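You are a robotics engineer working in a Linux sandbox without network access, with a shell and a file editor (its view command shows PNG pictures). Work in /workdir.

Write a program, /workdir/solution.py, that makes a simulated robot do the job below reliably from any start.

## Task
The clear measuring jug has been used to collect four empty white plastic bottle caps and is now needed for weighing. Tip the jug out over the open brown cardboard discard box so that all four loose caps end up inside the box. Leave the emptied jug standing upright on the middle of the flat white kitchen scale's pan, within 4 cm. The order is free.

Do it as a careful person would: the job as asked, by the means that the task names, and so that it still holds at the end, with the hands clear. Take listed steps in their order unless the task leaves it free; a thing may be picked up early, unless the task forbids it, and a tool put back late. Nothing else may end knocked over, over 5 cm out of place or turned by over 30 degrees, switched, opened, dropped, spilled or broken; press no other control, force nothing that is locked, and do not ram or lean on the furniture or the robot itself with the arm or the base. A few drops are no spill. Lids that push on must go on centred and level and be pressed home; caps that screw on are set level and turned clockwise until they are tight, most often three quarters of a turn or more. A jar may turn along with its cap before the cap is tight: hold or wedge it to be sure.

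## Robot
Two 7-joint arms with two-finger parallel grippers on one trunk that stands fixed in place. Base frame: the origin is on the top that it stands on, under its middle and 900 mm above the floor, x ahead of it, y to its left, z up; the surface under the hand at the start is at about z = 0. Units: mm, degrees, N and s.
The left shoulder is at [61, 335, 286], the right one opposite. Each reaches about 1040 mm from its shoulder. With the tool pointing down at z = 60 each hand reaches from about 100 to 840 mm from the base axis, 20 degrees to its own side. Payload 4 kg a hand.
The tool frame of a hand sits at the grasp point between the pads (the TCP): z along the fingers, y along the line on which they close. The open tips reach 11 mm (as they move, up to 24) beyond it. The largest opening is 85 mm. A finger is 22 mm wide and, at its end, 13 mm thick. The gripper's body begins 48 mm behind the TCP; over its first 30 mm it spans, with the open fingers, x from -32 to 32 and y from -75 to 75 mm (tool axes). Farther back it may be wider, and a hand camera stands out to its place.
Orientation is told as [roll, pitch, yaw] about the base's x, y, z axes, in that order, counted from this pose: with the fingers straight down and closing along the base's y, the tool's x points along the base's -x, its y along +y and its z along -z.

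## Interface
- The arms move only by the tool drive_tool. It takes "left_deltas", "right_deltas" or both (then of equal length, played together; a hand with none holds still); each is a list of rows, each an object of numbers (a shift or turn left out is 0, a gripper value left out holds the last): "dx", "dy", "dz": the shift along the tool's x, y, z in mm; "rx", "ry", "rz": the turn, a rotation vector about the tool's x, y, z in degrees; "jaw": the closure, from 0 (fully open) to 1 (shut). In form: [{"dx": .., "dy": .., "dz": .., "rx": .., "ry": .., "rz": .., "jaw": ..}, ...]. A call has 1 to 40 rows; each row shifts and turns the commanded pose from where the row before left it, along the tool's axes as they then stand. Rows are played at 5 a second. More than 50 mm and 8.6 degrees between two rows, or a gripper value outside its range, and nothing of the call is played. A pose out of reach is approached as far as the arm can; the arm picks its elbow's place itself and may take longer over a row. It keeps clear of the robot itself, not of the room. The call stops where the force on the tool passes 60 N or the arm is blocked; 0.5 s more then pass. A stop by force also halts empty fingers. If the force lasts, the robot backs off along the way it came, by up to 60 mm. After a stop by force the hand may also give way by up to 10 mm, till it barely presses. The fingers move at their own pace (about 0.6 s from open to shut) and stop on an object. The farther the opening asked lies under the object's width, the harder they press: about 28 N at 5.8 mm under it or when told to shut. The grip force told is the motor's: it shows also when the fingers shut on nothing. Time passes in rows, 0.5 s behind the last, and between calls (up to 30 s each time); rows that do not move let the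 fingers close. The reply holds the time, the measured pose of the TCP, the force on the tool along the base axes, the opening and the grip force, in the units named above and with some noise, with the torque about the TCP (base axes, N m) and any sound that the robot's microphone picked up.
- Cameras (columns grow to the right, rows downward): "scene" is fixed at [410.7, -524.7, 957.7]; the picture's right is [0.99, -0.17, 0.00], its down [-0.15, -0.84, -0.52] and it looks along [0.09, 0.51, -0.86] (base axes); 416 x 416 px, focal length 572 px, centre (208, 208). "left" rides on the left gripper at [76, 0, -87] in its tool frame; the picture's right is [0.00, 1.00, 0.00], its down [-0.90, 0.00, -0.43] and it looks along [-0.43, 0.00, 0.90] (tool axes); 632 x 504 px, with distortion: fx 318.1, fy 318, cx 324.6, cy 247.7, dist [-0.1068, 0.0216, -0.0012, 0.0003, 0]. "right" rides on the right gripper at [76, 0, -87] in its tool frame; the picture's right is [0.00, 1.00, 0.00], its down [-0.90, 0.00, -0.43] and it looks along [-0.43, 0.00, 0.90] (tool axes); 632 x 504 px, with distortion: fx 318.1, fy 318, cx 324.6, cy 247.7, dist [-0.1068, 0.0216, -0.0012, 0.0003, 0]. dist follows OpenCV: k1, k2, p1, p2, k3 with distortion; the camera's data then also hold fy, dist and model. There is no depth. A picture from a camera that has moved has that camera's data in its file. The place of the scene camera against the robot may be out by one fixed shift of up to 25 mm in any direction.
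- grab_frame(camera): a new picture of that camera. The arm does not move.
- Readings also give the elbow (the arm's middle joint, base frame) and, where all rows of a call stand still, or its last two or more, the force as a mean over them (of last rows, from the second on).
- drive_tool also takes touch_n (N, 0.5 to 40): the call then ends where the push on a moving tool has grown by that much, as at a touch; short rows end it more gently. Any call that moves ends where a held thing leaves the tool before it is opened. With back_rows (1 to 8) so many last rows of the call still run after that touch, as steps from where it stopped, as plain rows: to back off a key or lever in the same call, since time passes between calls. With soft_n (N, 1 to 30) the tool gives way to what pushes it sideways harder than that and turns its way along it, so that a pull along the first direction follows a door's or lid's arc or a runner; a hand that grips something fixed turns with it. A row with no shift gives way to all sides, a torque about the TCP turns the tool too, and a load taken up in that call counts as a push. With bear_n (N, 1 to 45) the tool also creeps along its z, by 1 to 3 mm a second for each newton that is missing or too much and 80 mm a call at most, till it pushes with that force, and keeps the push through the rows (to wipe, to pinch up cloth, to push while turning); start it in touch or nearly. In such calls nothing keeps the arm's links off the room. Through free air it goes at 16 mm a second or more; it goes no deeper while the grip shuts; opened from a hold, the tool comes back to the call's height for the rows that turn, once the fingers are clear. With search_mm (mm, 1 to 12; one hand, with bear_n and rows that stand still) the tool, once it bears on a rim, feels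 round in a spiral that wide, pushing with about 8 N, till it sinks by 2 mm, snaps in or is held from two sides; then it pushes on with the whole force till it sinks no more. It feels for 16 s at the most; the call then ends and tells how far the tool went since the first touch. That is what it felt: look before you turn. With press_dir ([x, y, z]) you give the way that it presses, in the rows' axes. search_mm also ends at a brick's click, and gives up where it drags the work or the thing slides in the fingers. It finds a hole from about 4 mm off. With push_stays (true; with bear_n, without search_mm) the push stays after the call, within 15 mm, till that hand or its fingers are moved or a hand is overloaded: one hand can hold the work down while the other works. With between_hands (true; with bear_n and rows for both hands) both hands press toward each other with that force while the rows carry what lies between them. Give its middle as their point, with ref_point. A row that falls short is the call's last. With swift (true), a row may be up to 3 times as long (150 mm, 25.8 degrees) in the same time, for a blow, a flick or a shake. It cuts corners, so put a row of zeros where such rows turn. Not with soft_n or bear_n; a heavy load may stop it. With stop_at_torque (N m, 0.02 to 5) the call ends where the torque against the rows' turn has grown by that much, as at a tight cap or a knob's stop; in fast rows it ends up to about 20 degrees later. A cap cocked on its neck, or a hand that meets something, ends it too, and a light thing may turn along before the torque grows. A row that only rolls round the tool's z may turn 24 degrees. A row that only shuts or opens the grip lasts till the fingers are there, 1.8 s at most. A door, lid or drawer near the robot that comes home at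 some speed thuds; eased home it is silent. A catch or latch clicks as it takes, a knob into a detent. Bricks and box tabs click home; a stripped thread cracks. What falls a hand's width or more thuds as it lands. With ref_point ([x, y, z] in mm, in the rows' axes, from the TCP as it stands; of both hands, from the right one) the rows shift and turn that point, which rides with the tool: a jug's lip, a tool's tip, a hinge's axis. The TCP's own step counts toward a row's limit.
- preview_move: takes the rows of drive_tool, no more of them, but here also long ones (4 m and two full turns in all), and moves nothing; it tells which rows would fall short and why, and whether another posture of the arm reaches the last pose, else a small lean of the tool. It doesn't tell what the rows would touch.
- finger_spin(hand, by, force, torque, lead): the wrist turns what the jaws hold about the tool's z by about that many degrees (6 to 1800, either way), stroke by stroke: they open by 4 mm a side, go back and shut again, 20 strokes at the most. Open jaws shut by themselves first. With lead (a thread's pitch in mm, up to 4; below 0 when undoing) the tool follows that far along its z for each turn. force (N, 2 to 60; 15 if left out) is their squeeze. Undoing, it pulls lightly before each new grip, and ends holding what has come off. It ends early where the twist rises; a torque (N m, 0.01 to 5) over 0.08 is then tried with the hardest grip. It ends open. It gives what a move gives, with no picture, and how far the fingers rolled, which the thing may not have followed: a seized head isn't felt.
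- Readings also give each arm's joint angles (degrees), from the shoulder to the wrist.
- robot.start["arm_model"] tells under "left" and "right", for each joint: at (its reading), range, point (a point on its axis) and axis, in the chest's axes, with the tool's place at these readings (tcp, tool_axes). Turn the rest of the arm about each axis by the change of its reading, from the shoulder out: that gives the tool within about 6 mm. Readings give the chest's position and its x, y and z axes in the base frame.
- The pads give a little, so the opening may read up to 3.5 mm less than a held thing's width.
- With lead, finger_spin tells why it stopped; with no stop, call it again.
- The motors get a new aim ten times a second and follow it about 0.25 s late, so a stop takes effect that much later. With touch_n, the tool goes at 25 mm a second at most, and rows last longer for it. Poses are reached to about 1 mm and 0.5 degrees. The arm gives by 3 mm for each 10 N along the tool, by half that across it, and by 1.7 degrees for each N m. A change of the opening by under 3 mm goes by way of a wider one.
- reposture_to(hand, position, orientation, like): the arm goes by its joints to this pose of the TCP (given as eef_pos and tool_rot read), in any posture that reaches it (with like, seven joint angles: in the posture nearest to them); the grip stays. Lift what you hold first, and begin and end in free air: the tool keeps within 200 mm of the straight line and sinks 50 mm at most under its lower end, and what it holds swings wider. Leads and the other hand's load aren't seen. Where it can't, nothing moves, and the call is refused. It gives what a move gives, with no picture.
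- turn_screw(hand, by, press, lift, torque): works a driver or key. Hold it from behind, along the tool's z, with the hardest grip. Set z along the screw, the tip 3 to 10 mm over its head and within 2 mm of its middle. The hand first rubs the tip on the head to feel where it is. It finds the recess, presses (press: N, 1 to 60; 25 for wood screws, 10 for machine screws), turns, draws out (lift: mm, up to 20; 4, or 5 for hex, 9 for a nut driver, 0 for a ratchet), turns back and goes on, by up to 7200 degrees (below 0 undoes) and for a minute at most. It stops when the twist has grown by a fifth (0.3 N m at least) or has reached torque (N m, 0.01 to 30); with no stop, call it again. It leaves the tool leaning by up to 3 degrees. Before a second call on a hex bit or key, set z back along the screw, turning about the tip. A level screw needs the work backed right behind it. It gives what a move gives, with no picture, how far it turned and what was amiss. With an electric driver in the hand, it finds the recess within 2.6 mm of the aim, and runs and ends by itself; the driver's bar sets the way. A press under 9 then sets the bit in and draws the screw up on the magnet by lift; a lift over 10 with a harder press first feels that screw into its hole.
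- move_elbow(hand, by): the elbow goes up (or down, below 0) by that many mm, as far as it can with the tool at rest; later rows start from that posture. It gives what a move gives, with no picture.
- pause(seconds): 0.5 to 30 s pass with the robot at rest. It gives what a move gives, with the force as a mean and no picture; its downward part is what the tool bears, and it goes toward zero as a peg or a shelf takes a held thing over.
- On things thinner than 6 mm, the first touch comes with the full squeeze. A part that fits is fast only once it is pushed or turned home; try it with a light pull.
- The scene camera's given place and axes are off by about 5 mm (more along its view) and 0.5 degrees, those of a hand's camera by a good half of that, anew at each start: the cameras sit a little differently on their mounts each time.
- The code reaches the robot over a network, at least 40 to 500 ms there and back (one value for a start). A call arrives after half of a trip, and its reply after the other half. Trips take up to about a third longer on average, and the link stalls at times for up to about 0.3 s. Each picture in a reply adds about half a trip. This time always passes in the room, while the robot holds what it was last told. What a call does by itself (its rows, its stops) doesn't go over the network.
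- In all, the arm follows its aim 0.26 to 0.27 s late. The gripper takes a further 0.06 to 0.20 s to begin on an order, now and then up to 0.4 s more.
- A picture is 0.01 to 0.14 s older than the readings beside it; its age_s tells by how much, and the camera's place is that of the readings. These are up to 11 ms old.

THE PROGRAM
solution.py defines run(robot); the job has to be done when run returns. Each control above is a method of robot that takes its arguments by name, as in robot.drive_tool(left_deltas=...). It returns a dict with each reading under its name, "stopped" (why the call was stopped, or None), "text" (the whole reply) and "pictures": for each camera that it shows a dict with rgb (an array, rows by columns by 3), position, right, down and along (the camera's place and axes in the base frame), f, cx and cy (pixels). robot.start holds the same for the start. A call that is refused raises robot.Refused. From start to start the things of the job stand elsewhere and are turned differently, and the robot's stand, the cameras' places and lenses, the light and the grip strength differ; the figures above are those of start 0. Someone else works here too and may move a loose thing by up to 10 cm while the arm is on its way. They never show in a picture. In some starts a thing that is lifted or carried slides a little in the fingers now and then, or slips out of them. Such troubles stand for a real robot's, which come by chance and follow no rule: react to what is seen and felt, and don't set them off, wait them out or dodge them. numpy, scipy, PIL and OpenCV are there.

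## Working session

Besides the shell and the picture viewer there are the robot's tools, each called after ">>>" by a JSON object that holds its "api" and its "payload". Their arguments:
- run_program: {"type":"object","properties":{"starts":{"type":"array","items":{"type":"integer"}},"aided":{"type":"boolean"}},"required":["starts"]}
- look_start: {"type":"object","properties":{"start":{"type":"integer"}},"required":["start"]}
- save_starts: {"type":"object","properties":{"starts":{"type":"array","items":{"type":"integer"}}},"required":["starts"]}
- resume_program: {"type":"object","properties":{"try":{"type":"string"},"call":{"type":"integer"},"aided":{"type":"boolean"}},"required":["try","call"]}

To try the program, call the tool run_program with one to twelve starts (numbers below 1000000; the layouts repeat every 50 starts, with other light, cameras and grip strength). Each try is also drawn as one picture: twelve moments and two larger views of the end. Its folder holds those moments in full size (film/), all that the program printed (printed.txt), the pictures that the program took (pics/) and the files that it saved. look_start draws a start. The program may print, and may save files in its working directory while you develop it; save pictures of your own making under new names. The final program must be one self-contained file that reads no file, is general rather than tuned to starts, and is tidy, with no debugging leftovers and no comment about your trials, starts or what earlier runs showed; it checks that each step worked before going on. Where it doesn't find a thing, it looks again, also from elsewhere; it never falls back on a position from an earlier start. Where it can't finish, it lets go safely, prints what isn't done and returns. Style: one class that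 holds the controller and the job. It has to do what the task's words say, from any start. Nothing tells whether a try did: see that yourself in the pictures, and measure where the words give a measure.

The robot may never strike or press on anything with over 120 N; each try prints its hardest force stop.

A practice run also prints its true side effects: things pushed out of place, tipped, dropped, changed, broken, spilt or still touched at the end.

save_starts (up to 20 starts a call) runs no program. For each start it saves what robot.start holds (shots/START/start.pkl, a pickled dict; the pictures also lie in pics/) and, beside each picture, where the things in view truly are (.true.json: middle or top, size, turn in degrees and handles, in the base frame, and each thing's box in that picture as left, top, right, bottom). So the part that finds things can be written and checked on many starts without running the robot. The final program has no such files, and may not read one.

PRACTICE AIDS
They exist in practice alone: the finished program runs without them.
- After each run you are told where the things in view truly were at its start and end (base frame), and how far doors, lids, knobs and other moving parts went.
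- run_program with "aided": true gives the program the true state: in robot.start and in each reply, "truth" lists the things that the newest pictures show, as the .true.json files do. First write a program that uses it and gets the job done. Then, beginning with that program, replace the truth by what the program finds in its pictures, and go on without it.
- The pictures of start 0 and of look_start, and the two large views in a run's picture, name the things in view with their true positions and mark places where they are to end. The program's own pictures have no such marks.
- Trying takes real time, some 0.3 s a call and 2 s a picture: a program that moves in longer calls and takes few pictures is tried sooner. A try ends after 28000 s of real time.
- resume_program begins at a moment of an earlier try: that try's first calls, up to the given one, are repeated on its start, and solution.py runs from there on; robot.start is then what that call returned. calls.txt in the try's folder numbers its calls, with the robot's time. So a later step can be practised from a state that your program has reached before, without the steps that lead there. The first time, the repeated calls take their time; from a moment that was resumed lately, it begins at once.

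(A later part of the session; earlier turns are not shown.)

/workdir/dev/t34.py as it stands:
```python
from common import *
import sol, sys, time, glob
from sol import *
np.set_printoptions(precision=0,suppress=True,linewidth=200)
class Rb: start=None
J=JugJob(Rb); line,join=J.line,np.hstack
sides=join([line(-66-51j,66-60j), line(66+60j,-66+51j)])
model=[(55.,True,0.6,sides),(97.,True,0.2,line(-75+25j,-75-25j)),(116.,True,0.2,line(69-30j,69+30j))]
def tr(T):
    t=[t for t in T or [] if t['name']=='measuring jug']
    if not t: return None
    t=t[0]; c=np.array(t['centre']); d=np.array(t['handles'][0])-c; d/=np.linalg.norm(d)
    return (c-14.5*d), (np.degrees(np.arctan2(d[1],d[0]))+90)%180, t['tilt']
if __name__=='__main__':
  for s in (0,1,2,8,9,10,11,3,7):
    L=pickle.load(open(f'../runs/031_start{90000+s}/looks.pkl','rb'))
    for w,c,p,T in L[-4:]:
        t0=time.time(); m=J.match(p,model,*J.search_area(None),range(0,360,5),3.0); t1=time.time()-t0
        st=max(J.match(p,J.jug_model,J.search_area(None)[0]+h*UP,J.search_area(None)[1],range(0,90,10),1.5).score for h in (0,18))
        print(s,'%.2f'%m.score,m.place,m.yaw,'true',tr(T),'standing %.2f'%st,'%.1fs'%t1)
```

```bash
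cd /workdir/dev; sed -n 1,420p sol.py
```

```text
"""Tip the bottle caps from the measuring jug into the discard box and stand the jug on the scale.

The right hand pinches the jug's wall from above and does the work; the left hand keeps out of
the way and lends its camera. Lengths are in mm and angles in degrees, in the base frame.
"""
from collections import namedtuple

import cv2
import numpy as np
from scipy import fft
from scipy.spatial.transform import Rotation, Slerp

# The things
CAPS = 4
CAP_RADIUS, CAP_TOP = 19.5, 20.5
JUG_HEIGHT, RIM_RADIUS, FOOT_RADIUS = 145.0, 60.0, 40.3
BOX_HEIGHT, BOX_SIZE = 150.0, np.array([260.0, 180.0])
PAN_HEIGHT = 18.0

# The part of the shelf that is searched, as a grid
GRID = 2.0
SHELF_X, SHELF_Y = np.arange(160.0, 780.0, GRID), np.arange(-420.0, 600.0, GRID)

# The grip, from the middle of the jug's mouth; the hand leans as the wall does
GRIP_POINT = np.array([0.0, -56.5, -30.0])
GRIP_LEAN = 4.0
JAW_WIDE, JAW_OPEN, JAW_SHUT = 0.0, 0.4, 1.0
WALL_WIDTHS = (1.2, 9.0)

# The way of the jug's mouth. It is tipped part of the way before it goes over the box, which
# keeps the wrist bent and the elbow up; the caps stay put until the jug is past level.
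CARRY_HEIGHT = 335.0
TURNING_PLACE = np.array([400.0, -40.0, CARRY_HEIGHT])
POUR_HEADING = 85.0
POUR_YAW = POUR_HEADING - 270.0
CARRY_TILT, LEVEL_TILT, POUR_TILT = 75.0, 92.0, 122.0
GENTLE_SHAKE, HARD_SHAKE = 30.0, 60.0

# A fallen jug is dragged by its foot to this place, from the pan's middle, and gripped at a lean
RIGHTING_PLACE = np.array([90.0, 190.0, 0.0])
RIGHTING_LEAN = 50.0

# Where the right hand, and the left hand's camera, look from
SEARCH_PLACES = ((420, -30, 430), (400, 70, 400), (420, -200, 430), (330, -30, 400))
WATCH_PLACES = ((400, 400, 680), (350, 340, 700), (460, 360, 700))
WATCH_TARGET = (330, 270, 100)

# Joint angles that hold the elbows high, clear of the furniture
SEARCH_POSTURE = [38, 22, 0, 55, 0, 102, 140]
TURNING_POSTURE = [57, 27, 18, 71, -6, 85, -45]
RIGHTING_POSTURE = [62, 35, 10, 110, 60, 28, -30]
WATCH_POSTURE = [-28, 0, 0, 60, -20, 105, 20]

PLACING_TOLERANCE = 22.0
ATTEMPTS = 8

DOWN = np.diag([-1.0, 1.0, -1.0])
UP = np.array([0.0, 0.0, 1.0])

Match = namedtuple("Match", "score place yaw")
Box = namedtuple("Box", "place size yaw")


class JugJob:
    """The controller of both arms, the eyes and the job itself."""

    def __init__(self, robot):
        self.robot = robot
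        self.state = robot.start
        self.scale = None
        self.box = None
        self.taken_from = None
        self.failed_sides = []
        self.holding = False
        self.pours = 0
        self.emptied = False
        self.boxed = 0
        self.build_models()

    # ------------------------------------------------------------------ the job

    def run(self):
        """Work until the job is done, starting over from a safe pose after each setback."""
        for _ in range(ATTEMPTS):
            if self.attempt(self.work):
                self.report()
                return
            self.attempt(self.withdraw)
        self.attempt(self.give_up)
        if not self.emptied:
            print("Not done: the caps are not all tipped into the box.")
        print("Not done: the emptied jug does not stand on the middle of the scale.")

    def attempt(self, step):
        try:
            step()
        except (RuntimeError, self.robot.Refused) as setback:
            print(f"Setback: {setback}")
            return False
        return True

    def work(self):
        """Do whatever is still to be done; a step that did not work raises RuntimeError."""
        if not self.holding:
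            self.box = self.find_box()
            jug = self.find_jug()
            if jug is None and self.taken_from:
                self.stand_up(self.turn_fallen(self.find_fallen()))
                jug = self.find_jug()
            if jug is None:
                raise RuntimeError(f"no {'standing jug' if self.scale else 'scale'} is in sight")
            if self.emptied and self.on_pan(jug):
                return
            self.pick_up(jug)
        if not self.emptied:
            self.pour()
            self.check_pour()
        self.put_on_scale()

    def pick_up(self, jug):
        """Pinch the wall clear of handle and spout, looking again at each stage, and lift."""
        jug, handle = self.find_handle(jug)
        side = self.grip_side(jug, handle)
        turn = self.turn("z", side + 90)
        self.swing([jug[0], jug[1], CARRY_HEIGHT], side + 90)
        self.reach([(jug + (JUG_HEIGHT + 75) * UP, turn)], jaw=JAW_OPEN)
        jug = self.confirm_jug(self.look("right"), jug, 20)
        touched = self.reach([(jug + JUG_HEIGHT * UP, turn)], step=10, touch_n=6)
        self.confirm_jug(self.look("right"), jug, 10)
        self.failed_sides.append(side)
        if touched:
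            raise RuntimeError("the fingers met something on their way down to the jug")
        self.grip(JAW_SHUT)
        self.taken_from = jug, side + 90
        self.holding = True
        self.check_grip()
        self.failed_sides.clear()
        self.reach([(jug + (JUG_HEIGHT + 30) * UP, turn)], step=10)
        self.reach([([jug[0], jug[1], CARRY_HEIGHT], turn)])

    def pour(self):
        """Tip the jug over the middle of the box, gripped side up, shake it and right it again."""
        self.swing(TURNING_PLACE, POUR_YAW)
        self.reposture("right", *self.pose("right"), TURNING_POSTURE)
        self.reach([(TURNING_PLACE, self.tipped(CARRY_TILT))])
        self.box = self.find_box()
        before = self.look("left")
        self.reach([self.pouring_pose(CARRY_TILT)])
        if self.box_moved(before, self.look("left")):
            raise RuntimeError("the box has moved")
        self.reach([self.pouring_pose(tilt) for tilt in np.linspace(CARRY_TILT, LEVEL_TILT, 4)])
        self.reach([self.pouring_pose(tilt) for tilt in np.linspace(LEVEL_TILT, POUR_TILT, 7)],
                   turn_step=2)
        self.shake(hard=self.pours > 0)
        self.pours += 1
        self.withdraw()

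    def shake(self, hard):
        """Shake the jug along its length to loosen a cap that clings."""
        stroke = HARD_SHAKE if hard else GENTLE_SHAKE
        rows = [{"dz": stroke * way} for way in (0, 1, -1, 1, -1, 1, -1, 0, 0, 0)]
        self.play("right", rows, swift=hard)

    def pouring_pose(self, tilt):
        """The jug's pose with its lip over the box and its foot above the bottles beside it."""
        foot_drop = JUG_HEIGHT * np.cos(np.radians(tilt))
        lip = (self.box.place + self.turn("z", POUR_HEADING) @ [35, 0, 0]
               + (BOX_HEIGHT + 50 + max(0.0, 40 + foot_drop)) * UP)
        return lip + self.tipped(tilt) @ [0, -RIM_RADIUS, 0], self.tipped(tilt)

    def check_pour(self):
        """Count the caps in the box; a short count calls for a second pour.

        Caps may hide each other, so if the count is still short, a look into the jug decides.
        """
        self.swing(self.above_scale(), POUR_YAW)
        self.boxed = self.count_boxed()
        if self.boxed < CAPS and self.pours < 2:
            raise RuntimeError(f"only {self.boxed} caps show in the box")
        self.check_empty(self.look("right"), self.jug_pose()[0] - JUG_HEIGHT * UP)

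    def check_empty(self, picture, jug):
        self.emptied = self.boxed >= CAPS or not self.see_cap(picture, jug)
        if not self.emptied:
            raise RuntimeError("a cap is still in the jug")

    def put_on_scale(self):
        """Stand the jug on the pan's middle, then see that it is there and empty."""
        self.swing(self.above_scale(), POUR_YAW)
        self.scale = self.find_scale()
        pan = self.scale.place
        self.swing([pan[0], pan[1], CARRY_HEIGHT], POUR_YAW)
        self.reach([(pan + (JUG_HEIGHT + 40) * UP, self.tipped(0))])
        seen = self.see_scale(self.look("right"), self.scale)
        if seen and np.linalg.norm(seen.place - pan) > 15:
            self.scale = seen
            raise RuntimeError("the scale has moved")
        self.set_down(pan)
        picture = self.look("right")
        self.scale = self.see_scale(picture, self.scale) or self.scale
        jug = self.confirm_jug(picture, pan, 100)
        self.check_empty(picture, jug)
        if not self.on_pan(jug):
            raise RuntimeError("the jug stands off the middle of the pan")

    def set_down(self, place):
        """Lower the upright jug until it touches, let go and lift the hand out of it."""
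        turn = self.jug_pose()[1]
        if not self.reach([(place + (JUG_HEIGHT - 12) * UP, turn)], step=4, touch_n=3):
            raise RuntimeError("the jug found nothing to stand on")
        self.holding = False
        self.withdraw()

    def turn_fallen(self, jug):
        """Straddle a lying jug near its foot and slide it round till its mouth faces the robot."""
        axis = self.turn("z", jug.yaw)[:, 0]
        saddle = jug.place - 48 * axis
        yaw = jug.yaw % 180 - 180
        first, last = (self.turn("z", angle) @ DOWN for angle in (yaw, yaw + 180 - jug.yaw))
        self.hover(saddle + 300 * UP, yaw)
        self.drive("right", [(saddle + 215 * UP, first)], jaw=JAW_WIDE)
        touched = self.drive("right", [(saddle + 75 * UP, first)], step=5, touch_n=6)
        position = self.pose("right")[0]
        if not touched or position[2] > 2 * RIM_RADIUS:
            raise RuntimeError("the fingers did not come to rest on the fallen jug")
        goal = self.scale.place + RIGHTING_PLACE + (position[2] - PAN_HEIGHT) * UP
        self.drive("right", [(position - 20 * axis, first), (goal, last)],
                   step=10, turn_step=5, bear_n=8)
        self.withdraw()
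        return self.confirm_fallen(goal * [1, 1, 0] - [48, 0, 0], range(150, 211, 2))

    def stand_up(self, jug):
        """Pinch the top of a lying jug's mouth, lift it and set it on its foot."""
        axis = self.turn("z", jug.yaw)[:, 0]
        leaning, upright = (self.turn("zyz", [-90, -lean, jug.yaw - 180]) @ DOWN
                            for lean in (RIGHTING_LEAN, GRIP_LEAN))
        pinch = jug.place + 36 * axis + 113 * UP
        before = pinch - 70 * leaning[:, 2]
        self.reposture("right", before + 150 * UP, leaning, RIGHTING_POSTURE)
        try:
            way_in = [(before, leaning), (pinch, leaning)]
            if self.drive("right", way_in, step=10, jaw=JAW_WIDE, touch_n=6):
                raise RuntimeError("the fingers met something on their way to the fallen jug")
            self.grip(JAW_SHUT)
            way_up = [(pinch - 40 * axis + 62 * UP, leaning), (pinch + 62 * UP, upright)]
            self.drive("right", way_up, step=8)
            self.drive("right", [(pinch - 12 * UP, upright)], step=4, touch_n=3)
        finally:
            self.grip(JAW_OPEN)
            position, rotation = self.pose("right")
            position -= 70 * rotation[:, 2]
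            self.drive("right", [(position, rotation), (position + 150 * UP, rotation)])
            self.reposture("right", SEARCH_PLACES[0], DOWN, SEARCH_POSTURE)

    def withdraw(self):
        """Bring the right hand, with or without the jug, upright to the carrying height."""
        if not self.holding:
            self.grip(JAW_OPEN)
        mouth, turn = self.jug_pose()
        above = [mouth[0], mouth[1], max(mouth[2], CARRY_HEIGHT)]
        tilt = np.degrees(np.arccos(np.clip(turn[2, 2], -1, 1)))
        if tilt < 20:
            self.reach([(above, turn)])
        else:
            turn = self.tipped(min(tilt, CARRY_TILT + 5))
            self.reach([(above, turn), (TURNING_PLACE, turn)])
            self.reach([(TURNING_PLACE, self.tipped(0))])

    def give_up(self):
        """Put the jug back as it stood when it was taken."""
        if self.holding:
            place, yaw = self.taken_from
            self.swing([place[0], place[1], CARRY_HEIGHT], yaw)
            self.set_down(place)

    def report(self):
        if self.boxed >= CAPS:
            print("Done: the four caps are in the box and the empty jug stands on the scale.")
        else:
            print("The jug is empty and stands on the scale. Of the caps tipped into the box, "
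                  f"only {self.boxed} can be told apart.")

    def above_scale(self):
        """A place beside the pan's middle from which the camera sees the scale past the jug."""
        return np.array([self.scale.place[0], self.scale.place[1] + 40, CARRY_HEIGHT])

    def on_pan(self, jug):
        return np.linalg.norm(jug - self.scale.place) < PLACING_TOLERANCE

    def grip_side(self, jug, handle):
        """The bearing of the wall to pinch: square to the handle, within the wrist's range."""
        beside_bottles = jug[1] < self.scale.place[1] + 60
        wanted = POUR_YAW - 90 if beside_bottles else -90

        def cost(side):
            knuckle = jug + self.turn("z", side) @ [110, 0, 0]
            blocked = self.inside(knuckle, self.box.place, self.box.size / 2 + 20, self.box.yaw)
            from_handle = 90 if handle is None else abs((side - handle + 180) % 360 - 180)
            blocked = blocked or not 50 <= from_handle <= 120
            failures = sum(abs(side - failed) < 35 for failed in self.failed_sides)
            return blocked, failures, 3 * abs(from_handle - 90) + abs(side - wanted)

        return min(range(-300, -74, 5), key=cost)

    # ------------------------------------------------------------------ searching

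    def find_jug(self):
        """The foot of the standing jug, or None; the scale is looked for along with it."""
        for place in SEARCH_PLACES:
            self.reposture("right", place, DOWN, SEARCH_POSTURE)
            picture = self.look("right")
            self.scale = self.see_scale(picture) or self.scale
            jug = self.see_jug(picture) if self.scale else None
            if jug is not None:
                return jug
        return None

    def find_fallen(self):
        """The middle of the lying jug and the bearing of its mouth."""
        for place in SEARCH_PLACES:
            self.reposture("right", place, DOWN, SEARCH_POSTURE)
            patch = self.see_fallen(self.look("right"))
            if patch is not None:
                return self.confirm_fallen(patch, range(0, 360, 3))
        raise RuntimeError("the jug neither stands nor lies in the open")

    def confirm_fallen(self, expected, bearings):
        self.hover(expected + [25, 0, 310], 0)
        jug = self.match(self.look("right"), self.fallen_model, expected, (45, 45), bearings, 1.5)
        if jug.score < 0.5:
            raise RuntimeError("the fallen jug does not lie as expected")
        return jug

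    def find_handle(self, jug):
        """The jug's foot and the bearing of its handle (None if it does not show), from above.

        An edge behind the clear jug can pass for the handle, but hardly in two views at once.
        """
        bearings, scores = range(0, 360, 5), []
        for shift, yaw in (([-25, -76, 400], -90), ([0, 0, 340], 0)):
            self.hover(jug + shift, yaw)
            picture = self.look("right")
            jug = self.confirm_jug(picture, jug, 30)
            matches = self.matches(picture, self.rim_model, jug, (6, 6), bearings, 1.0)
            scores.append([match.score for match in matches])
        scores = np.mean(scores, axis=0)
        return jug, (bearings[scores.argmax()] if scores.max() > 0.35 else None)

    def confirm_jug(self, picture, expected, tolerance):
        jug = self.see_jug(picture, expected)
        if jug is None or np.linalg.norm(jug - expected) > tolerance:
            raise RuntimeError("the jug is not where it was expected")
        return jug

    def find_scale(self):
        """Look for the scale with the jug in the hand."""
        start = self.jug_pose()[0]
        for shift in ([0, 0, 0], [0, 80, 50], [-60, -40, 60]):
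            self.swing(start + shift, POUR_YAW)
            picture = self.look("right")
            scale = self.see_scale(picture, self.scale) or self.see_scale(picture)
            if scale:
                return scale
        raise RuntimeError("the scale is not in sight")

    def find_box(self):
        for place in WATCH_PLACES:
            self.watch(place)
            box = self.see_box(self.look("left"))
            if box:
                return box
        raise RuntimeError("the box is not in sight")

    def count_boxed(self):
        """How many caps the box holds at least, seen from above."""
        count = 0
        for shift in ([0, 0, 0], [-50, 30, 0]):
            place = self.box.place + shift + 520 * UP
            self.drive("left", [self.camera_pose(place, self.box.place - [60, 0, 0])])
            count = max(count, self.see_boxed(self.look("left")))
            if count >= CAPS:
                break
        self.watch(WATCH_PLACES[0])
        return count

    # ------------------------------------------------------------------ seeing

    def see_jug(self, picture, near=None):
        """The jug is told by the caps on its floor and the dark ring that shows under its foot."""
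        centre, reach = self.search_area(near)
        least = 0.72 if near is None else 0.54
        found = []
        for height in (0.0, PAN_HEIGHT):
            match = self.match(picture, self.jug_model, centre + height * UP, reach,
                               range(0, 90, 10), 1.5)
            on_scale = self.inside(match.place, self.scale.place, (100, 85), self.scale.yaw)
            in_box = self.inside(match.place, self.box.place, self.box.size / 2, self.box.yaw)
            if match.score > least and on_scale == (height > 0) and not in_box:
                found.append(match)
        return max(found, key=lambda match: match.score).place if found else None

    def see_fallen(self, picture):
        """The middle of the faintly green patch that a lying jug makes beside the scale."""
        tints = cv2.GaussianBlur(np.dstack(self.tints(picture)), (0, 0), 1.5)
        view, seen = self.top_view(picture, tints, SHELF_X, SHELF_Y, RIM_RADIUS)
        warmth, green = np.moveaxis(view, 2, 0)
        patch = cv2.blur(np.float32(seen & (warmth < 0.05) & (abs(green - 0.02) < 0.013)), (51, 51))
        grid = self.shelf_grid()
        patch *= self.inside(grid, self.scale.place + [0, 240, 0], (150, 180), 0)
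        return grid[patch >= 0.95 * patch.max()].mean(axis=0) if patch.max() > 0.45 else None

    def see_cap(self, picture, jug):
        """Whether a cap lies on the floor of the upright jug."""
        return self.match(picture, self.cap_model, jug, (33, 33), [0], 1.5).score > 0.6

    def see_scale(self, picture, last=None):
        """The middle of the pan: anywhere on the shelf, or near where it was last seen."""
        centre, reach = self.search_area(last.place if last else None)
        yaws = last.yaw + np.arange(-28, 29, 4) if last else range(0, 360, 4)
        cell, least = (2.0, 0.44) if last else (3.0, 0.56)
```

```bash
cd /workdir/dev; sed -n 420,710p sol.py
```

```text
        cell, least = (2.0, 0.44) if last else (3.0, 0.56)
        match = self.match(picture, self.scale_model, centre + PAN_HEIGHT * UP, reach, yaws, cell)
        return match if match.score > least else None

    def see_box(self, picture):
        """The box's footprint: what looks like cardboard both at its foot and at its rim."""
        footprint = self.cardboard(picture, 0.0) & self.cardboard(picture, BOX_HEIGHT)
        footprint = cv2.morphologyEx(footprint, cv2.MORPH_OPEN, np.ones((7, 7), np.uint8))
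        for contour in cv2.findContours(footprint, cv2.RETR_EXTERNAL, cv2.CHAIN_APPROX_SIMPLE)[0]:
            points = np.float32([SHELF_X[contour[:, 0, 1]], SHELF_Y[contour[:, 0, 0]]]).T
            middle, size, yaw = cv2.minAreaRect(points)
            if size[0] < size[1]:
                size, yaw = size[::-1], yaw + 90
            if np.all(np.abs(size - BOX_SIZE) < 30):
                return Box(np.array([*middle, 0.0]), np.array(size), yaw)
        return None

    def box_moved(self, before, after):
        """Whether cardboard shows near the box where there was none; the arm hides the rest."""
        old = cv2.dilate(self.cardboard(before, BOX_HEIGHT), np.ones((9, 9), np.uint8))
        near = self.inside(self.shelf_grid(), self.box.place, self.box.size / 2 + 110, self.box.yaw)
        new = np.uint8((self.cardboard(after, BOX_HEIGHT) > old) & near)
        return cv2.erode(new, np.ones((3, 3), np.uint8)).sum() * GRID ** 2 > 600

    def see_boxed(self, picture):
        """Each colourless patch on the box's floor takes a least number of caps to cover."""
        box = self.see_box(picture) or self.box
        warmth = self.top_view(picture, self.tints(picture)[0], SHELF_X, SHELF_Y, CAP_TOP)[0]
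        floor = self.inside(self.shelf_grid(), box.place, box.size / 2, box.yaw)
        white = np.uint8((warmth < 0.6 * np.median(warmth[floor])) & floor)
        areas = cv2.connectedComponentsWithStats(white)[2][1:, cv2.CC_STAT_AREA] * GRID ** 2
        covers = areas / (np.pi * CAP_RADIUS ** 2)
        return int(np.ceil(covers[(covers > 0.25) & (covers < CAPS + 1.5)] / 1.35).sum())

    def cardboard(self, picture, height):
        warmth, green = self.tints(picture)
        brown = np.float32((warmth > 0.3) & (green > -0.1) & (green < 0.15))
        view, seen = self.top_view(picture, brown, SHELF_X, SHELF_Y, height)
        return np.uint8(seen & (view > 0.5))

    def tints(self, picture):
        """Red against blue, and green against both, with the bare shelf taken as grey."""
        logs = np.log(cv2.GaussianBlur(np.float32(picture["rgb"]), (0, 0), 1) + 2)
        view, seen = self.top_view(picture, logs, SHELF_X[::4], SHELF_Y[::4], 0.0)
        light = view[seen].mean(axis=1)
        logs -= np.median(view[seen][light >= np.median(light)], axis=0)
        red, green, blue = np.moveaxis(logs, 2, 0)
        return red - blue, green - (red + blue) / 2

    # ------------------------------------------------------------------ outlines

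    def build_models(self):
        """A model is a list of (height, signed, weight, outline).

        An outline is two rows of complex numbers: points, and the ways in which the picture
        gets lighter there. An outline that is not signed matches an edge of either sense.
        """
        arc, line, join = self.arc, self.line, np.hstack
        top = CAP_RADIUS - 1
        unlike_glare = join([arc(top - 6.5), arc(top + 6.5)])
        self.cap_model = [(CAP_TOP, True, 1.0, arc(top, inward=True)),
                          (CAP_TOP, True, 0.8, unlike_glare)]
        caps = join([arc(top, CAP_RADIUS * (1 + 1j) * 1j ** k, inward=True) for k in range(4)])
        foot = join([arc(FOOT_RADIUS - 2.3, inward=True), arc(FOOT_RADIUS + 2.3)])
        self.jug_model = [(CAP_TOP, True, 1.0, caps), (1.0, True, 1.0, foot)]
        spout = RIM_RADIUS * np.exp(1j * np.radians(142))
        rim = join([arc(RIM_RADIUS, span=(-142, 142)), line(spout, -73 + 3j),
                    line(-73 - 3j, spout.conjugate())])
        handle = join([line(62 - 11.5j, 98 - 11.5j), line(98 + 11.5j, 62 + 11.5j)])
        self.rim_model = [(JUG_HEIGHT, True, 0.5, rim), (JUG_HEIGHT - 13, True, 0.5, handle)]
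        sides = join([line(-66 - 51j, 66 - 60j), line(66 + 60j, -66 + 51j)])
        self.fallen_model = [(55.0, True, 0.6, sides),
                             (97.0, True, 0.2, line(-75 + 25j, -75 - 25j)),
                             (116.0, True, 0.2, line(69 - 30j, 69 + 30j))]
        display_and_key = join([self.oblong(-116, -91, 30, 0), arc(9, -103 - 55j)])
        self.scale_model = [(0.0, False, 0.6, self.oblong(-128, 92, 85, 20)),
                            (0.0, True, 0.4, display_and_key)]

    @staticmethod
    def arc(radius, centre=0j, span=(0, 360), inward=False):
        count = int(np.radians(span[1] - span[0]) * radius)
        way = np.exp(1j * np.radians(np.linspace(*span, count, endpoint=False)))
        return np.stack([centre + radius * way, -way if inward else way])

    @staticmethod
    def line(start, end):
        points = np.linspace(start, end, int(abs(end - start)))
        return np.stack([points, np.full(points.shape, -1j * (end - start) / abs(end - start))])

    def oblong(self, near, far, half_width, radius):
        side = half_width - radius
        corners = [complex(far - radius, side), complex(near + radius, side),
                   complex(near + radius, -side), complex(far - radius, -side)]
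        parts = []
        for k, corner in enumerate(corners):
            out = radius * 1j ** (k + 1)
            parts += [self.arc(radius, corner, (90 * k, 90 * k + 90)),
                      self.line(corner + out, corners[(k + 1) % 4] + out)]
        return np.hstack(parts)

    def match(self, picture, model, centre, reach, yaws, cell):
        """The place and turn, on the level of centre, where a model best fits the edges."""
        matches = self.matches(picture, model, centre, reach, yaws, cell)
        return max(matches, key=lambda match: match.score)

    def matches(self, picture, model, centre, reach, yaws, cell):
        """The model's best fit at each of these turns."""
        margin = int(max(np.abs(outline[0]).max() for *_, outline in model) / cell) + 3
        counts = [2 * int(extent / cell) + 1 for extent in reach]
        shape = [fft.next_fast_len(count + 2 * margin) for count in counts]
        xs, ys = (middle + cell * (np.arange(size) - count // 2 - margin)
                  for middle, size, count in zip(centre, shape, counts))
        spectra = [fft.fft2(self.edges(picture, xs, ys, centre[2] + height) ** (1 if signed else 2))
                   for height, signed, _, _ in model]
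        for yaw in yaws:
            total = 0
            for (_, signed, weight, outline), spectrum in zip(model, spectra):
                points, ways = outline * np.exp(1j * np.radians(yaw))
                cells = tuple(np.rint([points.real / cell, points.imag / cell]).astype(int))
                kernel = np.zeros(shape, np.complex64)
                np.add.at(kernel, cells, ways ** (1 if signed else 2) * weight / len(points))
                total = total + spectrum * fft.fft2(kernel).conj()
            scores = fft.ifft2(total).real[margin:margin + counts[0], margin:margin + counts[1]]
            i, j = np.unravel_index(scores.argmax(), scores.shape)
            place = np.array([xs[margin + i], ys[margin + j], centre[2]])
            yield Match(float(scores[i, j]), place, float(yaw))

    def edges(self, picture, xs, ys, height):
        """The gradient of a top view as complex numbers: near 1 at an edge, near 0 in the grain."""
        grey = np.log(np.float32(picture["rgb"]).mean(axis=2) + 8)
        view, seen = self.top_view(picture, grey, xs, ys, height)
        view = cv2.GaussianBlur(view, (0, 0), 0.9)
        gradient = cv2.Sobel(view, cv2.CV_32F, 0, 1) + 1j * cv2.Sobel(view, cv2.CV_32F, 1, 0)
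        grain = 2.5 * np.median(np.abs(gradient[seen])) if seen.any() else 1.0
        return np.complex64(seen * gradient / np.hypot(np.abs(gradient), grain + 1e-4))

    @staticmethod
    def top_view(picture, image, xs, ys, height):
        """An image resampled on a level grid, and which of the cells the camera sees."""
        points = np.stack(np.broadcast_arrays(xs[:, None], ys[None, :], height), axis=-1)
        axes = np.transpose([picture["right"], picture["down"], picture["along"]])
        x, y, depth = np.moveaxis(np.float32((points - picture["position"]) @ axes), 2, 0)
        x, y = x / np.maximum(depth, 1), y / np.maximum(depth, 1)
        k1, k2, p1, p2, k3 = picture.get("dist", (0, 0, 0, 0, 0))
        r2 = np.minimum(x * x + y * y, 4)
        radial = 1 + r2 * (k1 + r2 * (k2 + r2 * k3))
        u = picture["cx"] + picture["f"] * (x * radial + 2 * p1 * x * y + p2 * (r2 + 2 * x * x))
        v = picture["cy"] + picture.get("fy", picture["f"]) * (
            y * radial + 2 * p2 * x * y + p1 * (r2 + 2 * y * y))
        seen = (r2 < 4) & (u > 1) & (v > 1) & (u < image.shape[1] - 2) & (v < image.shape[0] - 2)
        view = cv2.remap(image, np.float32(u), np.float32(v), cv2.INTER_CUBIC,
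                         borderMode=cv2.BORDER_REPLICATE)
        return view, seen

    @staticmethod
    def search_area(near):
        """Middle and half size of the whole shelf, or of the surroundings of a place."""
        if near is None:
            middle = np.array([SHELF_X.mean(), SHELF_Y.mean(), 0.0])
            return middle, (np.ptp(SHELF_X) / 2, np.ptp(SHELF_Y) / 2)
        return np.array([near[0], near[1], 0.0]), (130, 130)

    @staticmethod
    def shelf_grid():
        return np.stack(np.broadcast_arrays(SHELF_X[:, None], SHELF_Y[None, :], 0.0), axis=-1)

    def inside(self, points, middle, half_size, yaw):
        local = (points - middle) @ self.turn("z", yaw)
        return np.all(np.abs(local[..., :2]) < half_size, axis=-1)

    def look(self, camera):
        return self.robot.grab_frame(camera=camera)["pictures"][camera]

    # ------------------------------------------------------------------ moving

    @staticmethod
    def turn(axes, angles):
        return Rotation.from_euler(axes, angles, degrees=True).as_matrix()

    def tipped(self, tilt):
        """The jug's rotation when it is tipped with its gripped side on top."""
        return self.turn("zyz", [POUR_YAW - POUR_HEADING, -tilt, POUR_HEADING])

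    def pose(self, hand):
        rotation = self.turn("xyz", self.state[f"{hand}_tool_rot"]) @ DOWN
        return np.array(self.state[f"{hand}_eef_pos"], float), rotation

    def jug_pose(self):
        """The mouth and rotation of a jug that sits in the right hand as it was gripped."""
        position, rotation = self.pose("right")
        turn = rotation @ DOWN @ self.turn("x", -GRIP_LEAN)
        return position - turn @ GRIP_POINT, turn

    def yaws_to(self, yaw):
        """Stages of a turn of the right hand about the vertical that the wrist can follow."""
        now = (self.state["right_tool_rot"][2] + 290) % 360 - 290
        return np.linspace(now, yaw, 5)[1:]

    def hover(self, position, yaw):
        """Move the empty right hand, pointing straight down."""
        positions = np.linspace(self.pose("right")[0], position, 5)[1:]
        self.drive("right", [(place, self.turn("z", angle) @ DOWN)
                             for place, angle in zip(positions, self.yaws_to(yaw))])

    def swing(self, mouth, yaw):
        """Carry the upright jug to a place, and turn it there."""
        stages = [(mouth, self.turn("z", angle)) for angle in self.yaws_to(yaw)]
        self.reach([(mouth, self.jug_pose()[1])] + stages)

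    def reach(self, jug_poses, **options):
        """Move the right hand through these (mouth, rotation) poses of the jug."""
        lean = self.turn("x", GRIP_LEAN) @ DOWN
        poses = [(mouth + turn @ GRIP_POINT, turn @ lean) for mouth, turn in jug_poses]
        touched = self.drive("right", poses, **options)
        if not touched and np.linalg.norm(self.pose("right")[0] - poses[-1][0]) > 20:
            raise RuntimeError("the right hand fell short of its aim")
        return touched

    def watch(self, place):
        """Hold the left camera high over the shelf, out of the right arm's way."""
        position, rotation = self.camera_pose(place, WATCH_TARGET)
        if np.linalg.norm(position - self.pose("left")[0]) > 10:
            self.reposture("left", position, rotation, WATCH_POSTURE)

    def reposture(self, hand, position, rotation, like):
        """Bring a hand to a pose by its joints, in the posture nearest to these joint angles."""
        angles = Rotation.from_matrix(rotation @ DOWN).as_euler("xyz", degrees=True)
        self.state = self.robot.reposture_to(hand=hand, position=[float(x) for x in position],
                                             orientation=angles.tolist(), like=like)
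        self.check_grip()
        if self.state["stopped"]:
            raise RuntimeError(f"the {hand} arm was stopped: {self.state['stopped']}")

    def camera_pose(self, place, target):
        """The left hand's pose that puts its camera at place, facing target, its top edge ahead."""
        mount = self.robot.start["pictures"]["left"]
        position = np.array(self.robot.start["left_eef_pos"])
        rotation = self.turn("xyz", self.robot.start["left_tool_rot"]) @ DOWN
        offset = rotation.T @ (mount["position"] - position)
        mount_axes = rotation.T @ np.transpose([mount["right"], mount["down"], mount["along"]])
        along = np.subtract(target, place) / np.linalg.norm(np.subtract(target, place))
        right = np.cross(along, [1, 0, 0]) / np.linalg.norm(along[1:])
        rotation = np.transpose([right, np.cross(along, right), along]) @ mount_axes.T
        return place - rotation @ offset, rotation

    def drive(self, hand, poses, step=35, turn_step=7, jaw=None, **options):
        """Move a hand through these (position, rotation) poses; tell whether a touch ended it."""
        positions, rotations = zip(self.pose(hand), *poses)
        positions, rotations = np.array(positions), Rotation.from_matrix(np.array(rotations))
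        shifts = np.linalg.norm(np.diff(positions, axis=0), axis=1) / step
        turns = np.degrees((rotations[:-1].inv() * rotations[1:]).magnitude()) / turn_step
        marks = np.append(0, np.cumsum(np.maximum(shifts, turns) + 1e-6))
        times = np.linspace(0, marks[-1], int(np.ceil(marks[-1])) + 1)
        positions = np.transpose([np.interp(times, marks, axis) for axis in positions.T])
        rotations = Slerp(marks, rotations)(times)
        steps = np.hstack([rotations[:-1].inv().apply(np.diff(positions, axis=0)),
                           (rotations[:-1].inv() * rotations[1:]).as_rotvec(degrees=True)])
        rows = [dict(zip(("dx", "dy", "dz", "rx", "ry", "rz"), row)) for row in steps.tolist()]
        if jaw is not None:
            rows[0]["jaw"] = jaw
        return self.play(hand, rows, **options)

    def play(self, hand, rows, **options):
        """Play rows on a hand; a stop is a setback unless it is the touch that was asked for."""
        for first in range(0, len(rows), 40):
            deltas = {f"{hand}_deltas": rows[first:first + 40]}
            self.state = self.robot.drive_tool(**deltas, **options)
            self.check_grip()
            if self.state["stopped"]:
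                if "touch_n" in options:
                    return True
                raise RuntimeError(f"the {hand} arm was stopped: {self.state['stopped']}")
        return False

    def grip(self, jaw):
        self.state = self.robot.drive_tool(right_deltas=[{"jaw": jaw}])

    def check_grip(self):
        """Make sure of the jug in the hand; a doubtful opening is read again once it is steady."""
        def pinched(state):
            return WALL_WIDTHS[0] < state["right_width"] < WALL_WIDTHS[1]

        if self.holding and not pinched(self.state) and not pinched(self.robot.pause(seconds=1)):
            self.holding = False
            raise RuntimeError("the jug's wall is not between the fingers")


def run(robot):
    JugJob(robot).run()
```

```bash
cd /workdir/dev; cat drop.py; echo ------; cat mkd.py; echo ------; cat tail.py; echo -----; cat xr.py; echo -----; cat t37.py; ls ../runs | tail -20
```

```text
# ---- drop injection (development only)
class Dropper(Dev):
    def __init__(s, robot):
        super().__init__(robot)
        s.plan = None; s.dropped = False; s.seen = {}
    def find_box(s):
        b = super().find_box()
        if s.plan is None:
            k = min(PLANS, key=lambda k: np.linalg.norm(b.place[:2] - TABLE[k]))
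            s.plan = PLANS[k]; print('layout', k, 'drop', s.plan)
        return b
    def play(s, hand, rows, **k):
        if s.holding and hand == 'right' and not s.dropped:
            tag = s.who().split('<')[0]; s.seen[tag] = s.seen.get(tag, 0) + 1
            if (tag, s.seen[tag]) == s.plan[:2]:
                s.dropped = True
                n = max(1, int(len(rows) * s.plan[2])); rows = [dict(r) for r in rows[:min(n + 2, 38)]]
                rows[min(n, len(rows)) - 1]['jaw'] = 0.85
                s.t('DROP')
                s.state = s.robot.drive_tool(right_deltas=rows); s.robot.pause(seconds=0.5)
                rows = [{'jaw': 1.0}]
                k = {}
        return super().play(hand, rows, **k)
    def find_jug(s):
        if s.dropped and SURVEY_ONLY:
            for place in SEARCH_PLACES:
                s.reposture('right', place, DOWN, SEARCH_POSTURE); s.look('right')
            s.reposture('right', SEARCH_PLACES[0], DOWN, SEARCH_POSTURE)
            raise SystemExit
        return super().find_jug()
def run(robot):
    j = Dropper(robot)
    try: j.run()
    except SystemExit: pass
    finally: pickle.dump(j.log, open('looks.pkl', 'wb'))
------
import sys
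from common import truth
T=[[float(x) for x in truth(s)['delivery carton'][0]['centre'][:2]] for s in range(40)]
open('../solution.py','w').write(open('sol.py').read()+open('tail.py').read()+f'\nTABLE={T}\nPLANS={sys.argv[1]}\nSURVEY_ONLY={sys.argv[2]}\n'+open('drop.py').read())
print({k:T[k] for k in eval(sys.argv[1])})
------


# ---- development wrapper
import pickle, time
np.set_printoptions(precision=1, suppress=True, linewidth=200)
class Dev(JugJob):
    def __init__(s, robot):
        s.f = open('trace.txt', 'w'); s.log = []; super().__init__(robot)
    def t(s, *a): print(*a, file=s.f, flush=True)
    def who(s):
        import sys
        f = sys._getframe(2); names = []
        while f and len(names) < 2:
            if f.f_code.co_name not in ('reach', 'hover', 'swing', 'drive', 'w', '<listcomp>'): names.append(f.f_code.co_name)
            f = f.f_back
        return '<'.join(names)
    def show(s, tag, h='right'):
        r = s.state
        ex = [l[:200] for l in r['text'].split('\n') if not l.startswith(('left_', 'right_', 'chest', 'time_s', 'left joints', 'right joints', 'stops so'))]
        s.t(tag, h[0], 't', r['time_s'], np.round(r[h+'_eef_pos']).astype(int).tolist(), 'Fz', r[h+'_contact_force'][2], 'w', r[h+'_width'], r[h+'_grasp_force'], 'q', np.round(r[h+'_joint angles']).astype(int).tolist(), 'el', round(r[h+'_elbow'][2]), *ex)
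    def play(s, hand, poses, **k):
        tag = s.who()
        try: return super().play(hand, poses, **k)
        finally: s.show(tag, hand)
    def reposture(s, hand, *a):
        tag = 'rep:' + s.who()
        try: return super().reposture(hand, *a)
        finally: s.show(tag, hand)
    def grip(s, jaw): super().grip(jaw); s.show('grip')
    def look(s, c):
        r = s.robot.grab_frame(camera=c); p = r['pictures'][c]; s.log.append((s.who(), c, p, r.get('truth'))); s.t(' look', len(s.log)-1, c, *[(t['centre'], t['handles'], t['tilt']) for t in r.get('truth') or [] if t['name'] == 'measuring jug'])
        return p
    def match(s, picture, model, *a):
        m = super().match(picture, model, *a)
        s.t('   ', [k for k, v in vars(s).items() if v is model][0], '%.2f' % m.score, m.place, m.yaw); return m
for _n in ('see_fallen', 'see_box', 'box_moved', 'see_boxed', 'grip_side', 'find_handle'):
    def _w(n):
        def w(s, *a):
            r = getattr(JugJob, n)(s, *a); s.t('   ', n, r); return r
        return w
    setattr(Dev, _n, _w(_n))
def run(robot):
    j = Dev(robot)
    try: j.run()
    finally: pickle.dump(j.log, open('looks.pkl', 'wb'))
-----

G = 25
class X(Dev):
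    def true(s, near):
        s.look('right')
        t = [t for t in s.log[-1][3] if t['name'] == 'measuring jug']
        if not t: return
        t = t[0]; c = np.array(t['centre']); d = np.array(t['handles'][0]) - c; d /= np.linalg.norm(d)
        hs = near + np.arange(-80, 80, .5); z = np.cos(np.radians(t['tilt']))
        h = hs[np.argmin(np.abs(np.cos(np.radians(hs)) * d[0] + np.sin(np.radians(hs)) * d[1] + z * d[2]))]
        mid = (c - 14.5 * d) * [1, 1, 0]
        s.t('   TRUE', t['centre'], t['handles'], t['tilt'], mid, h)
        return mid, h
    def go(s):
        s.scale = s.see_scale(s.look('right')); pan = s.scale.place
        mid, h = s.true(90)
        R = s.turn('z', h)
        g = mid + R @ [G - 72.5, 0, 0]
        s.hover(g + 300 * UP, h - 180)
        tool = s.turn('z', h - 180) @ DOWN
        s.drive('right', [(g + 125 * UP, tool)], jaw=0.0)
        s.drive('right', [(g + 70 * UP, tool)], step=4, touch_n=6); s.true(h)
        p = s.pose('right')[0]
        goal = np.array([pan[0] + 100, pan[1] + 200, p[2]])
        s.drive('right', [(p - R @ [15, 0, 0], tool), (goal, DOWN)], step=10, turn_step=5, bear_n=8); s.true(150)
        s.drive('right', [(goal + 230 * UP, DOWN)])
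        mid, h = s.true(180)
        R = s.turn('z', h)
        rim = mid + R @ [72.5, 0, 118]
        def hand(t): return s.turn('zyz', [-90, -t, h - 180]) @ DOWN
        z = hand(50)[:, 2]
        s.reposture('right', rim - 40 * z + 160 * UP, hand(50), [62, 35, 10, 110, 60, 28, -30])
        s.drive('right', [(rim - 40 * z, hand(50))], jaw=0.0); s.true(h)
        p = rim + R @ [-25, 0, -5]
        s.drive('right', [(p, hand(50))], step=10, touch_n=6); s.true(h)
        s.grip(1.0); s.true(h)
        p = p + R @ [-40, 0, 60]
        s.drive('right', [(p, hand(50))], step=8); s.true(h)
        p = p + R @ [30, 0, 0]
        s.drive('right', [(p, hand(4))], step=15); s.true(h)
        s.drive('right', [(p - 80 * UP, hand(4))], step=4, touch_n=3); s.true(h)
        s.withdraw(); s.true(h)
def run(robot):
    j = X(robot)
    try: j.attempt(j.go)
    finally: pickle.dump(j.log, open('looks.pkl', 'wb'))
-----
from t34 import *
def full(T,near):
    t=[t for t in T if t['name']=='measuring jug'][0]
    c=np.array(t['centre']); d=np.array(t['handles'][0])-c; d/=np.linalg.norm(d)
    hs=near+np.arange(-80,80,.25); z=np.cos(np.radians(t['tilt']))
    h=hs[np.argmin(np.abs(np.cos(np.radians(hs))*d[0]+np.sin(np.radians(hs))*d[1]+z*d[2]))]
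    return (c-14.5*d)*[1,1,0],h
def cases(runs):
    for d in sorted(sum([glob.glob(f'../runs/{r}_*') for r in runs.split(',')],[])):
        L=pickle.load(open(d+'/looks.pkl','rb')); k=0
        for w,c,p,T in L:
            if w.startswith('confirm_fallen') and k<2 and any(t['name']=='measuring jug' for t in T):
                t=[t for t in T if t['name']=='measuring jug'][0]; dd=np.array(t['handles'][0])-t['centre']
                yield d[-5:],p,*full(T,90 if abs(dd[0])>abs(dd[1]) else 180); k+=1
if __name__=='__main__':
    ims=[]
    for n,p,mid,h in cases('036'):
        im=stretch(p['rgb'],20,99.5).copy(); im=cv2.resize(im,None,fx=2,fy=2,interpolation=cv2.INTER_CUBIC)
        for z,_,_,o in J.fallen_model:
            q=o[0][::5]*np.exp(1j*np.radians(h))
            for u,v in project(p,np.c_[q.real+mid[0],q.imag+mid[1],0*q.real+z])*2+.5: cv2.circle(im,(int(u),int(v)),1,(255,0,0),-1)
        u,v=project(p,mid+[0,0,55])*2; im=np.pad(im,((200,200),(200,200),(0,0)))
        ims.append(im[int(v)+20:int(v)+380,int(u):int(u)+400])
    cv2.imwrite('z.png',np.vstack([np.hstack(ims[i:i+4]) for i in (0,4,8)])[:,:,::-1])
031_start90004
031_start90005
031_start90006
031_start90007
031_start90008
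031_start90009
031_start90010
031_start90011
032_start90009
033_start90009
034_start90009
035_start90009
036_start91012
036_start91013
036_start91014
036_start91015
036_start91016
036_start91017
036_start91018
036_start91019
```

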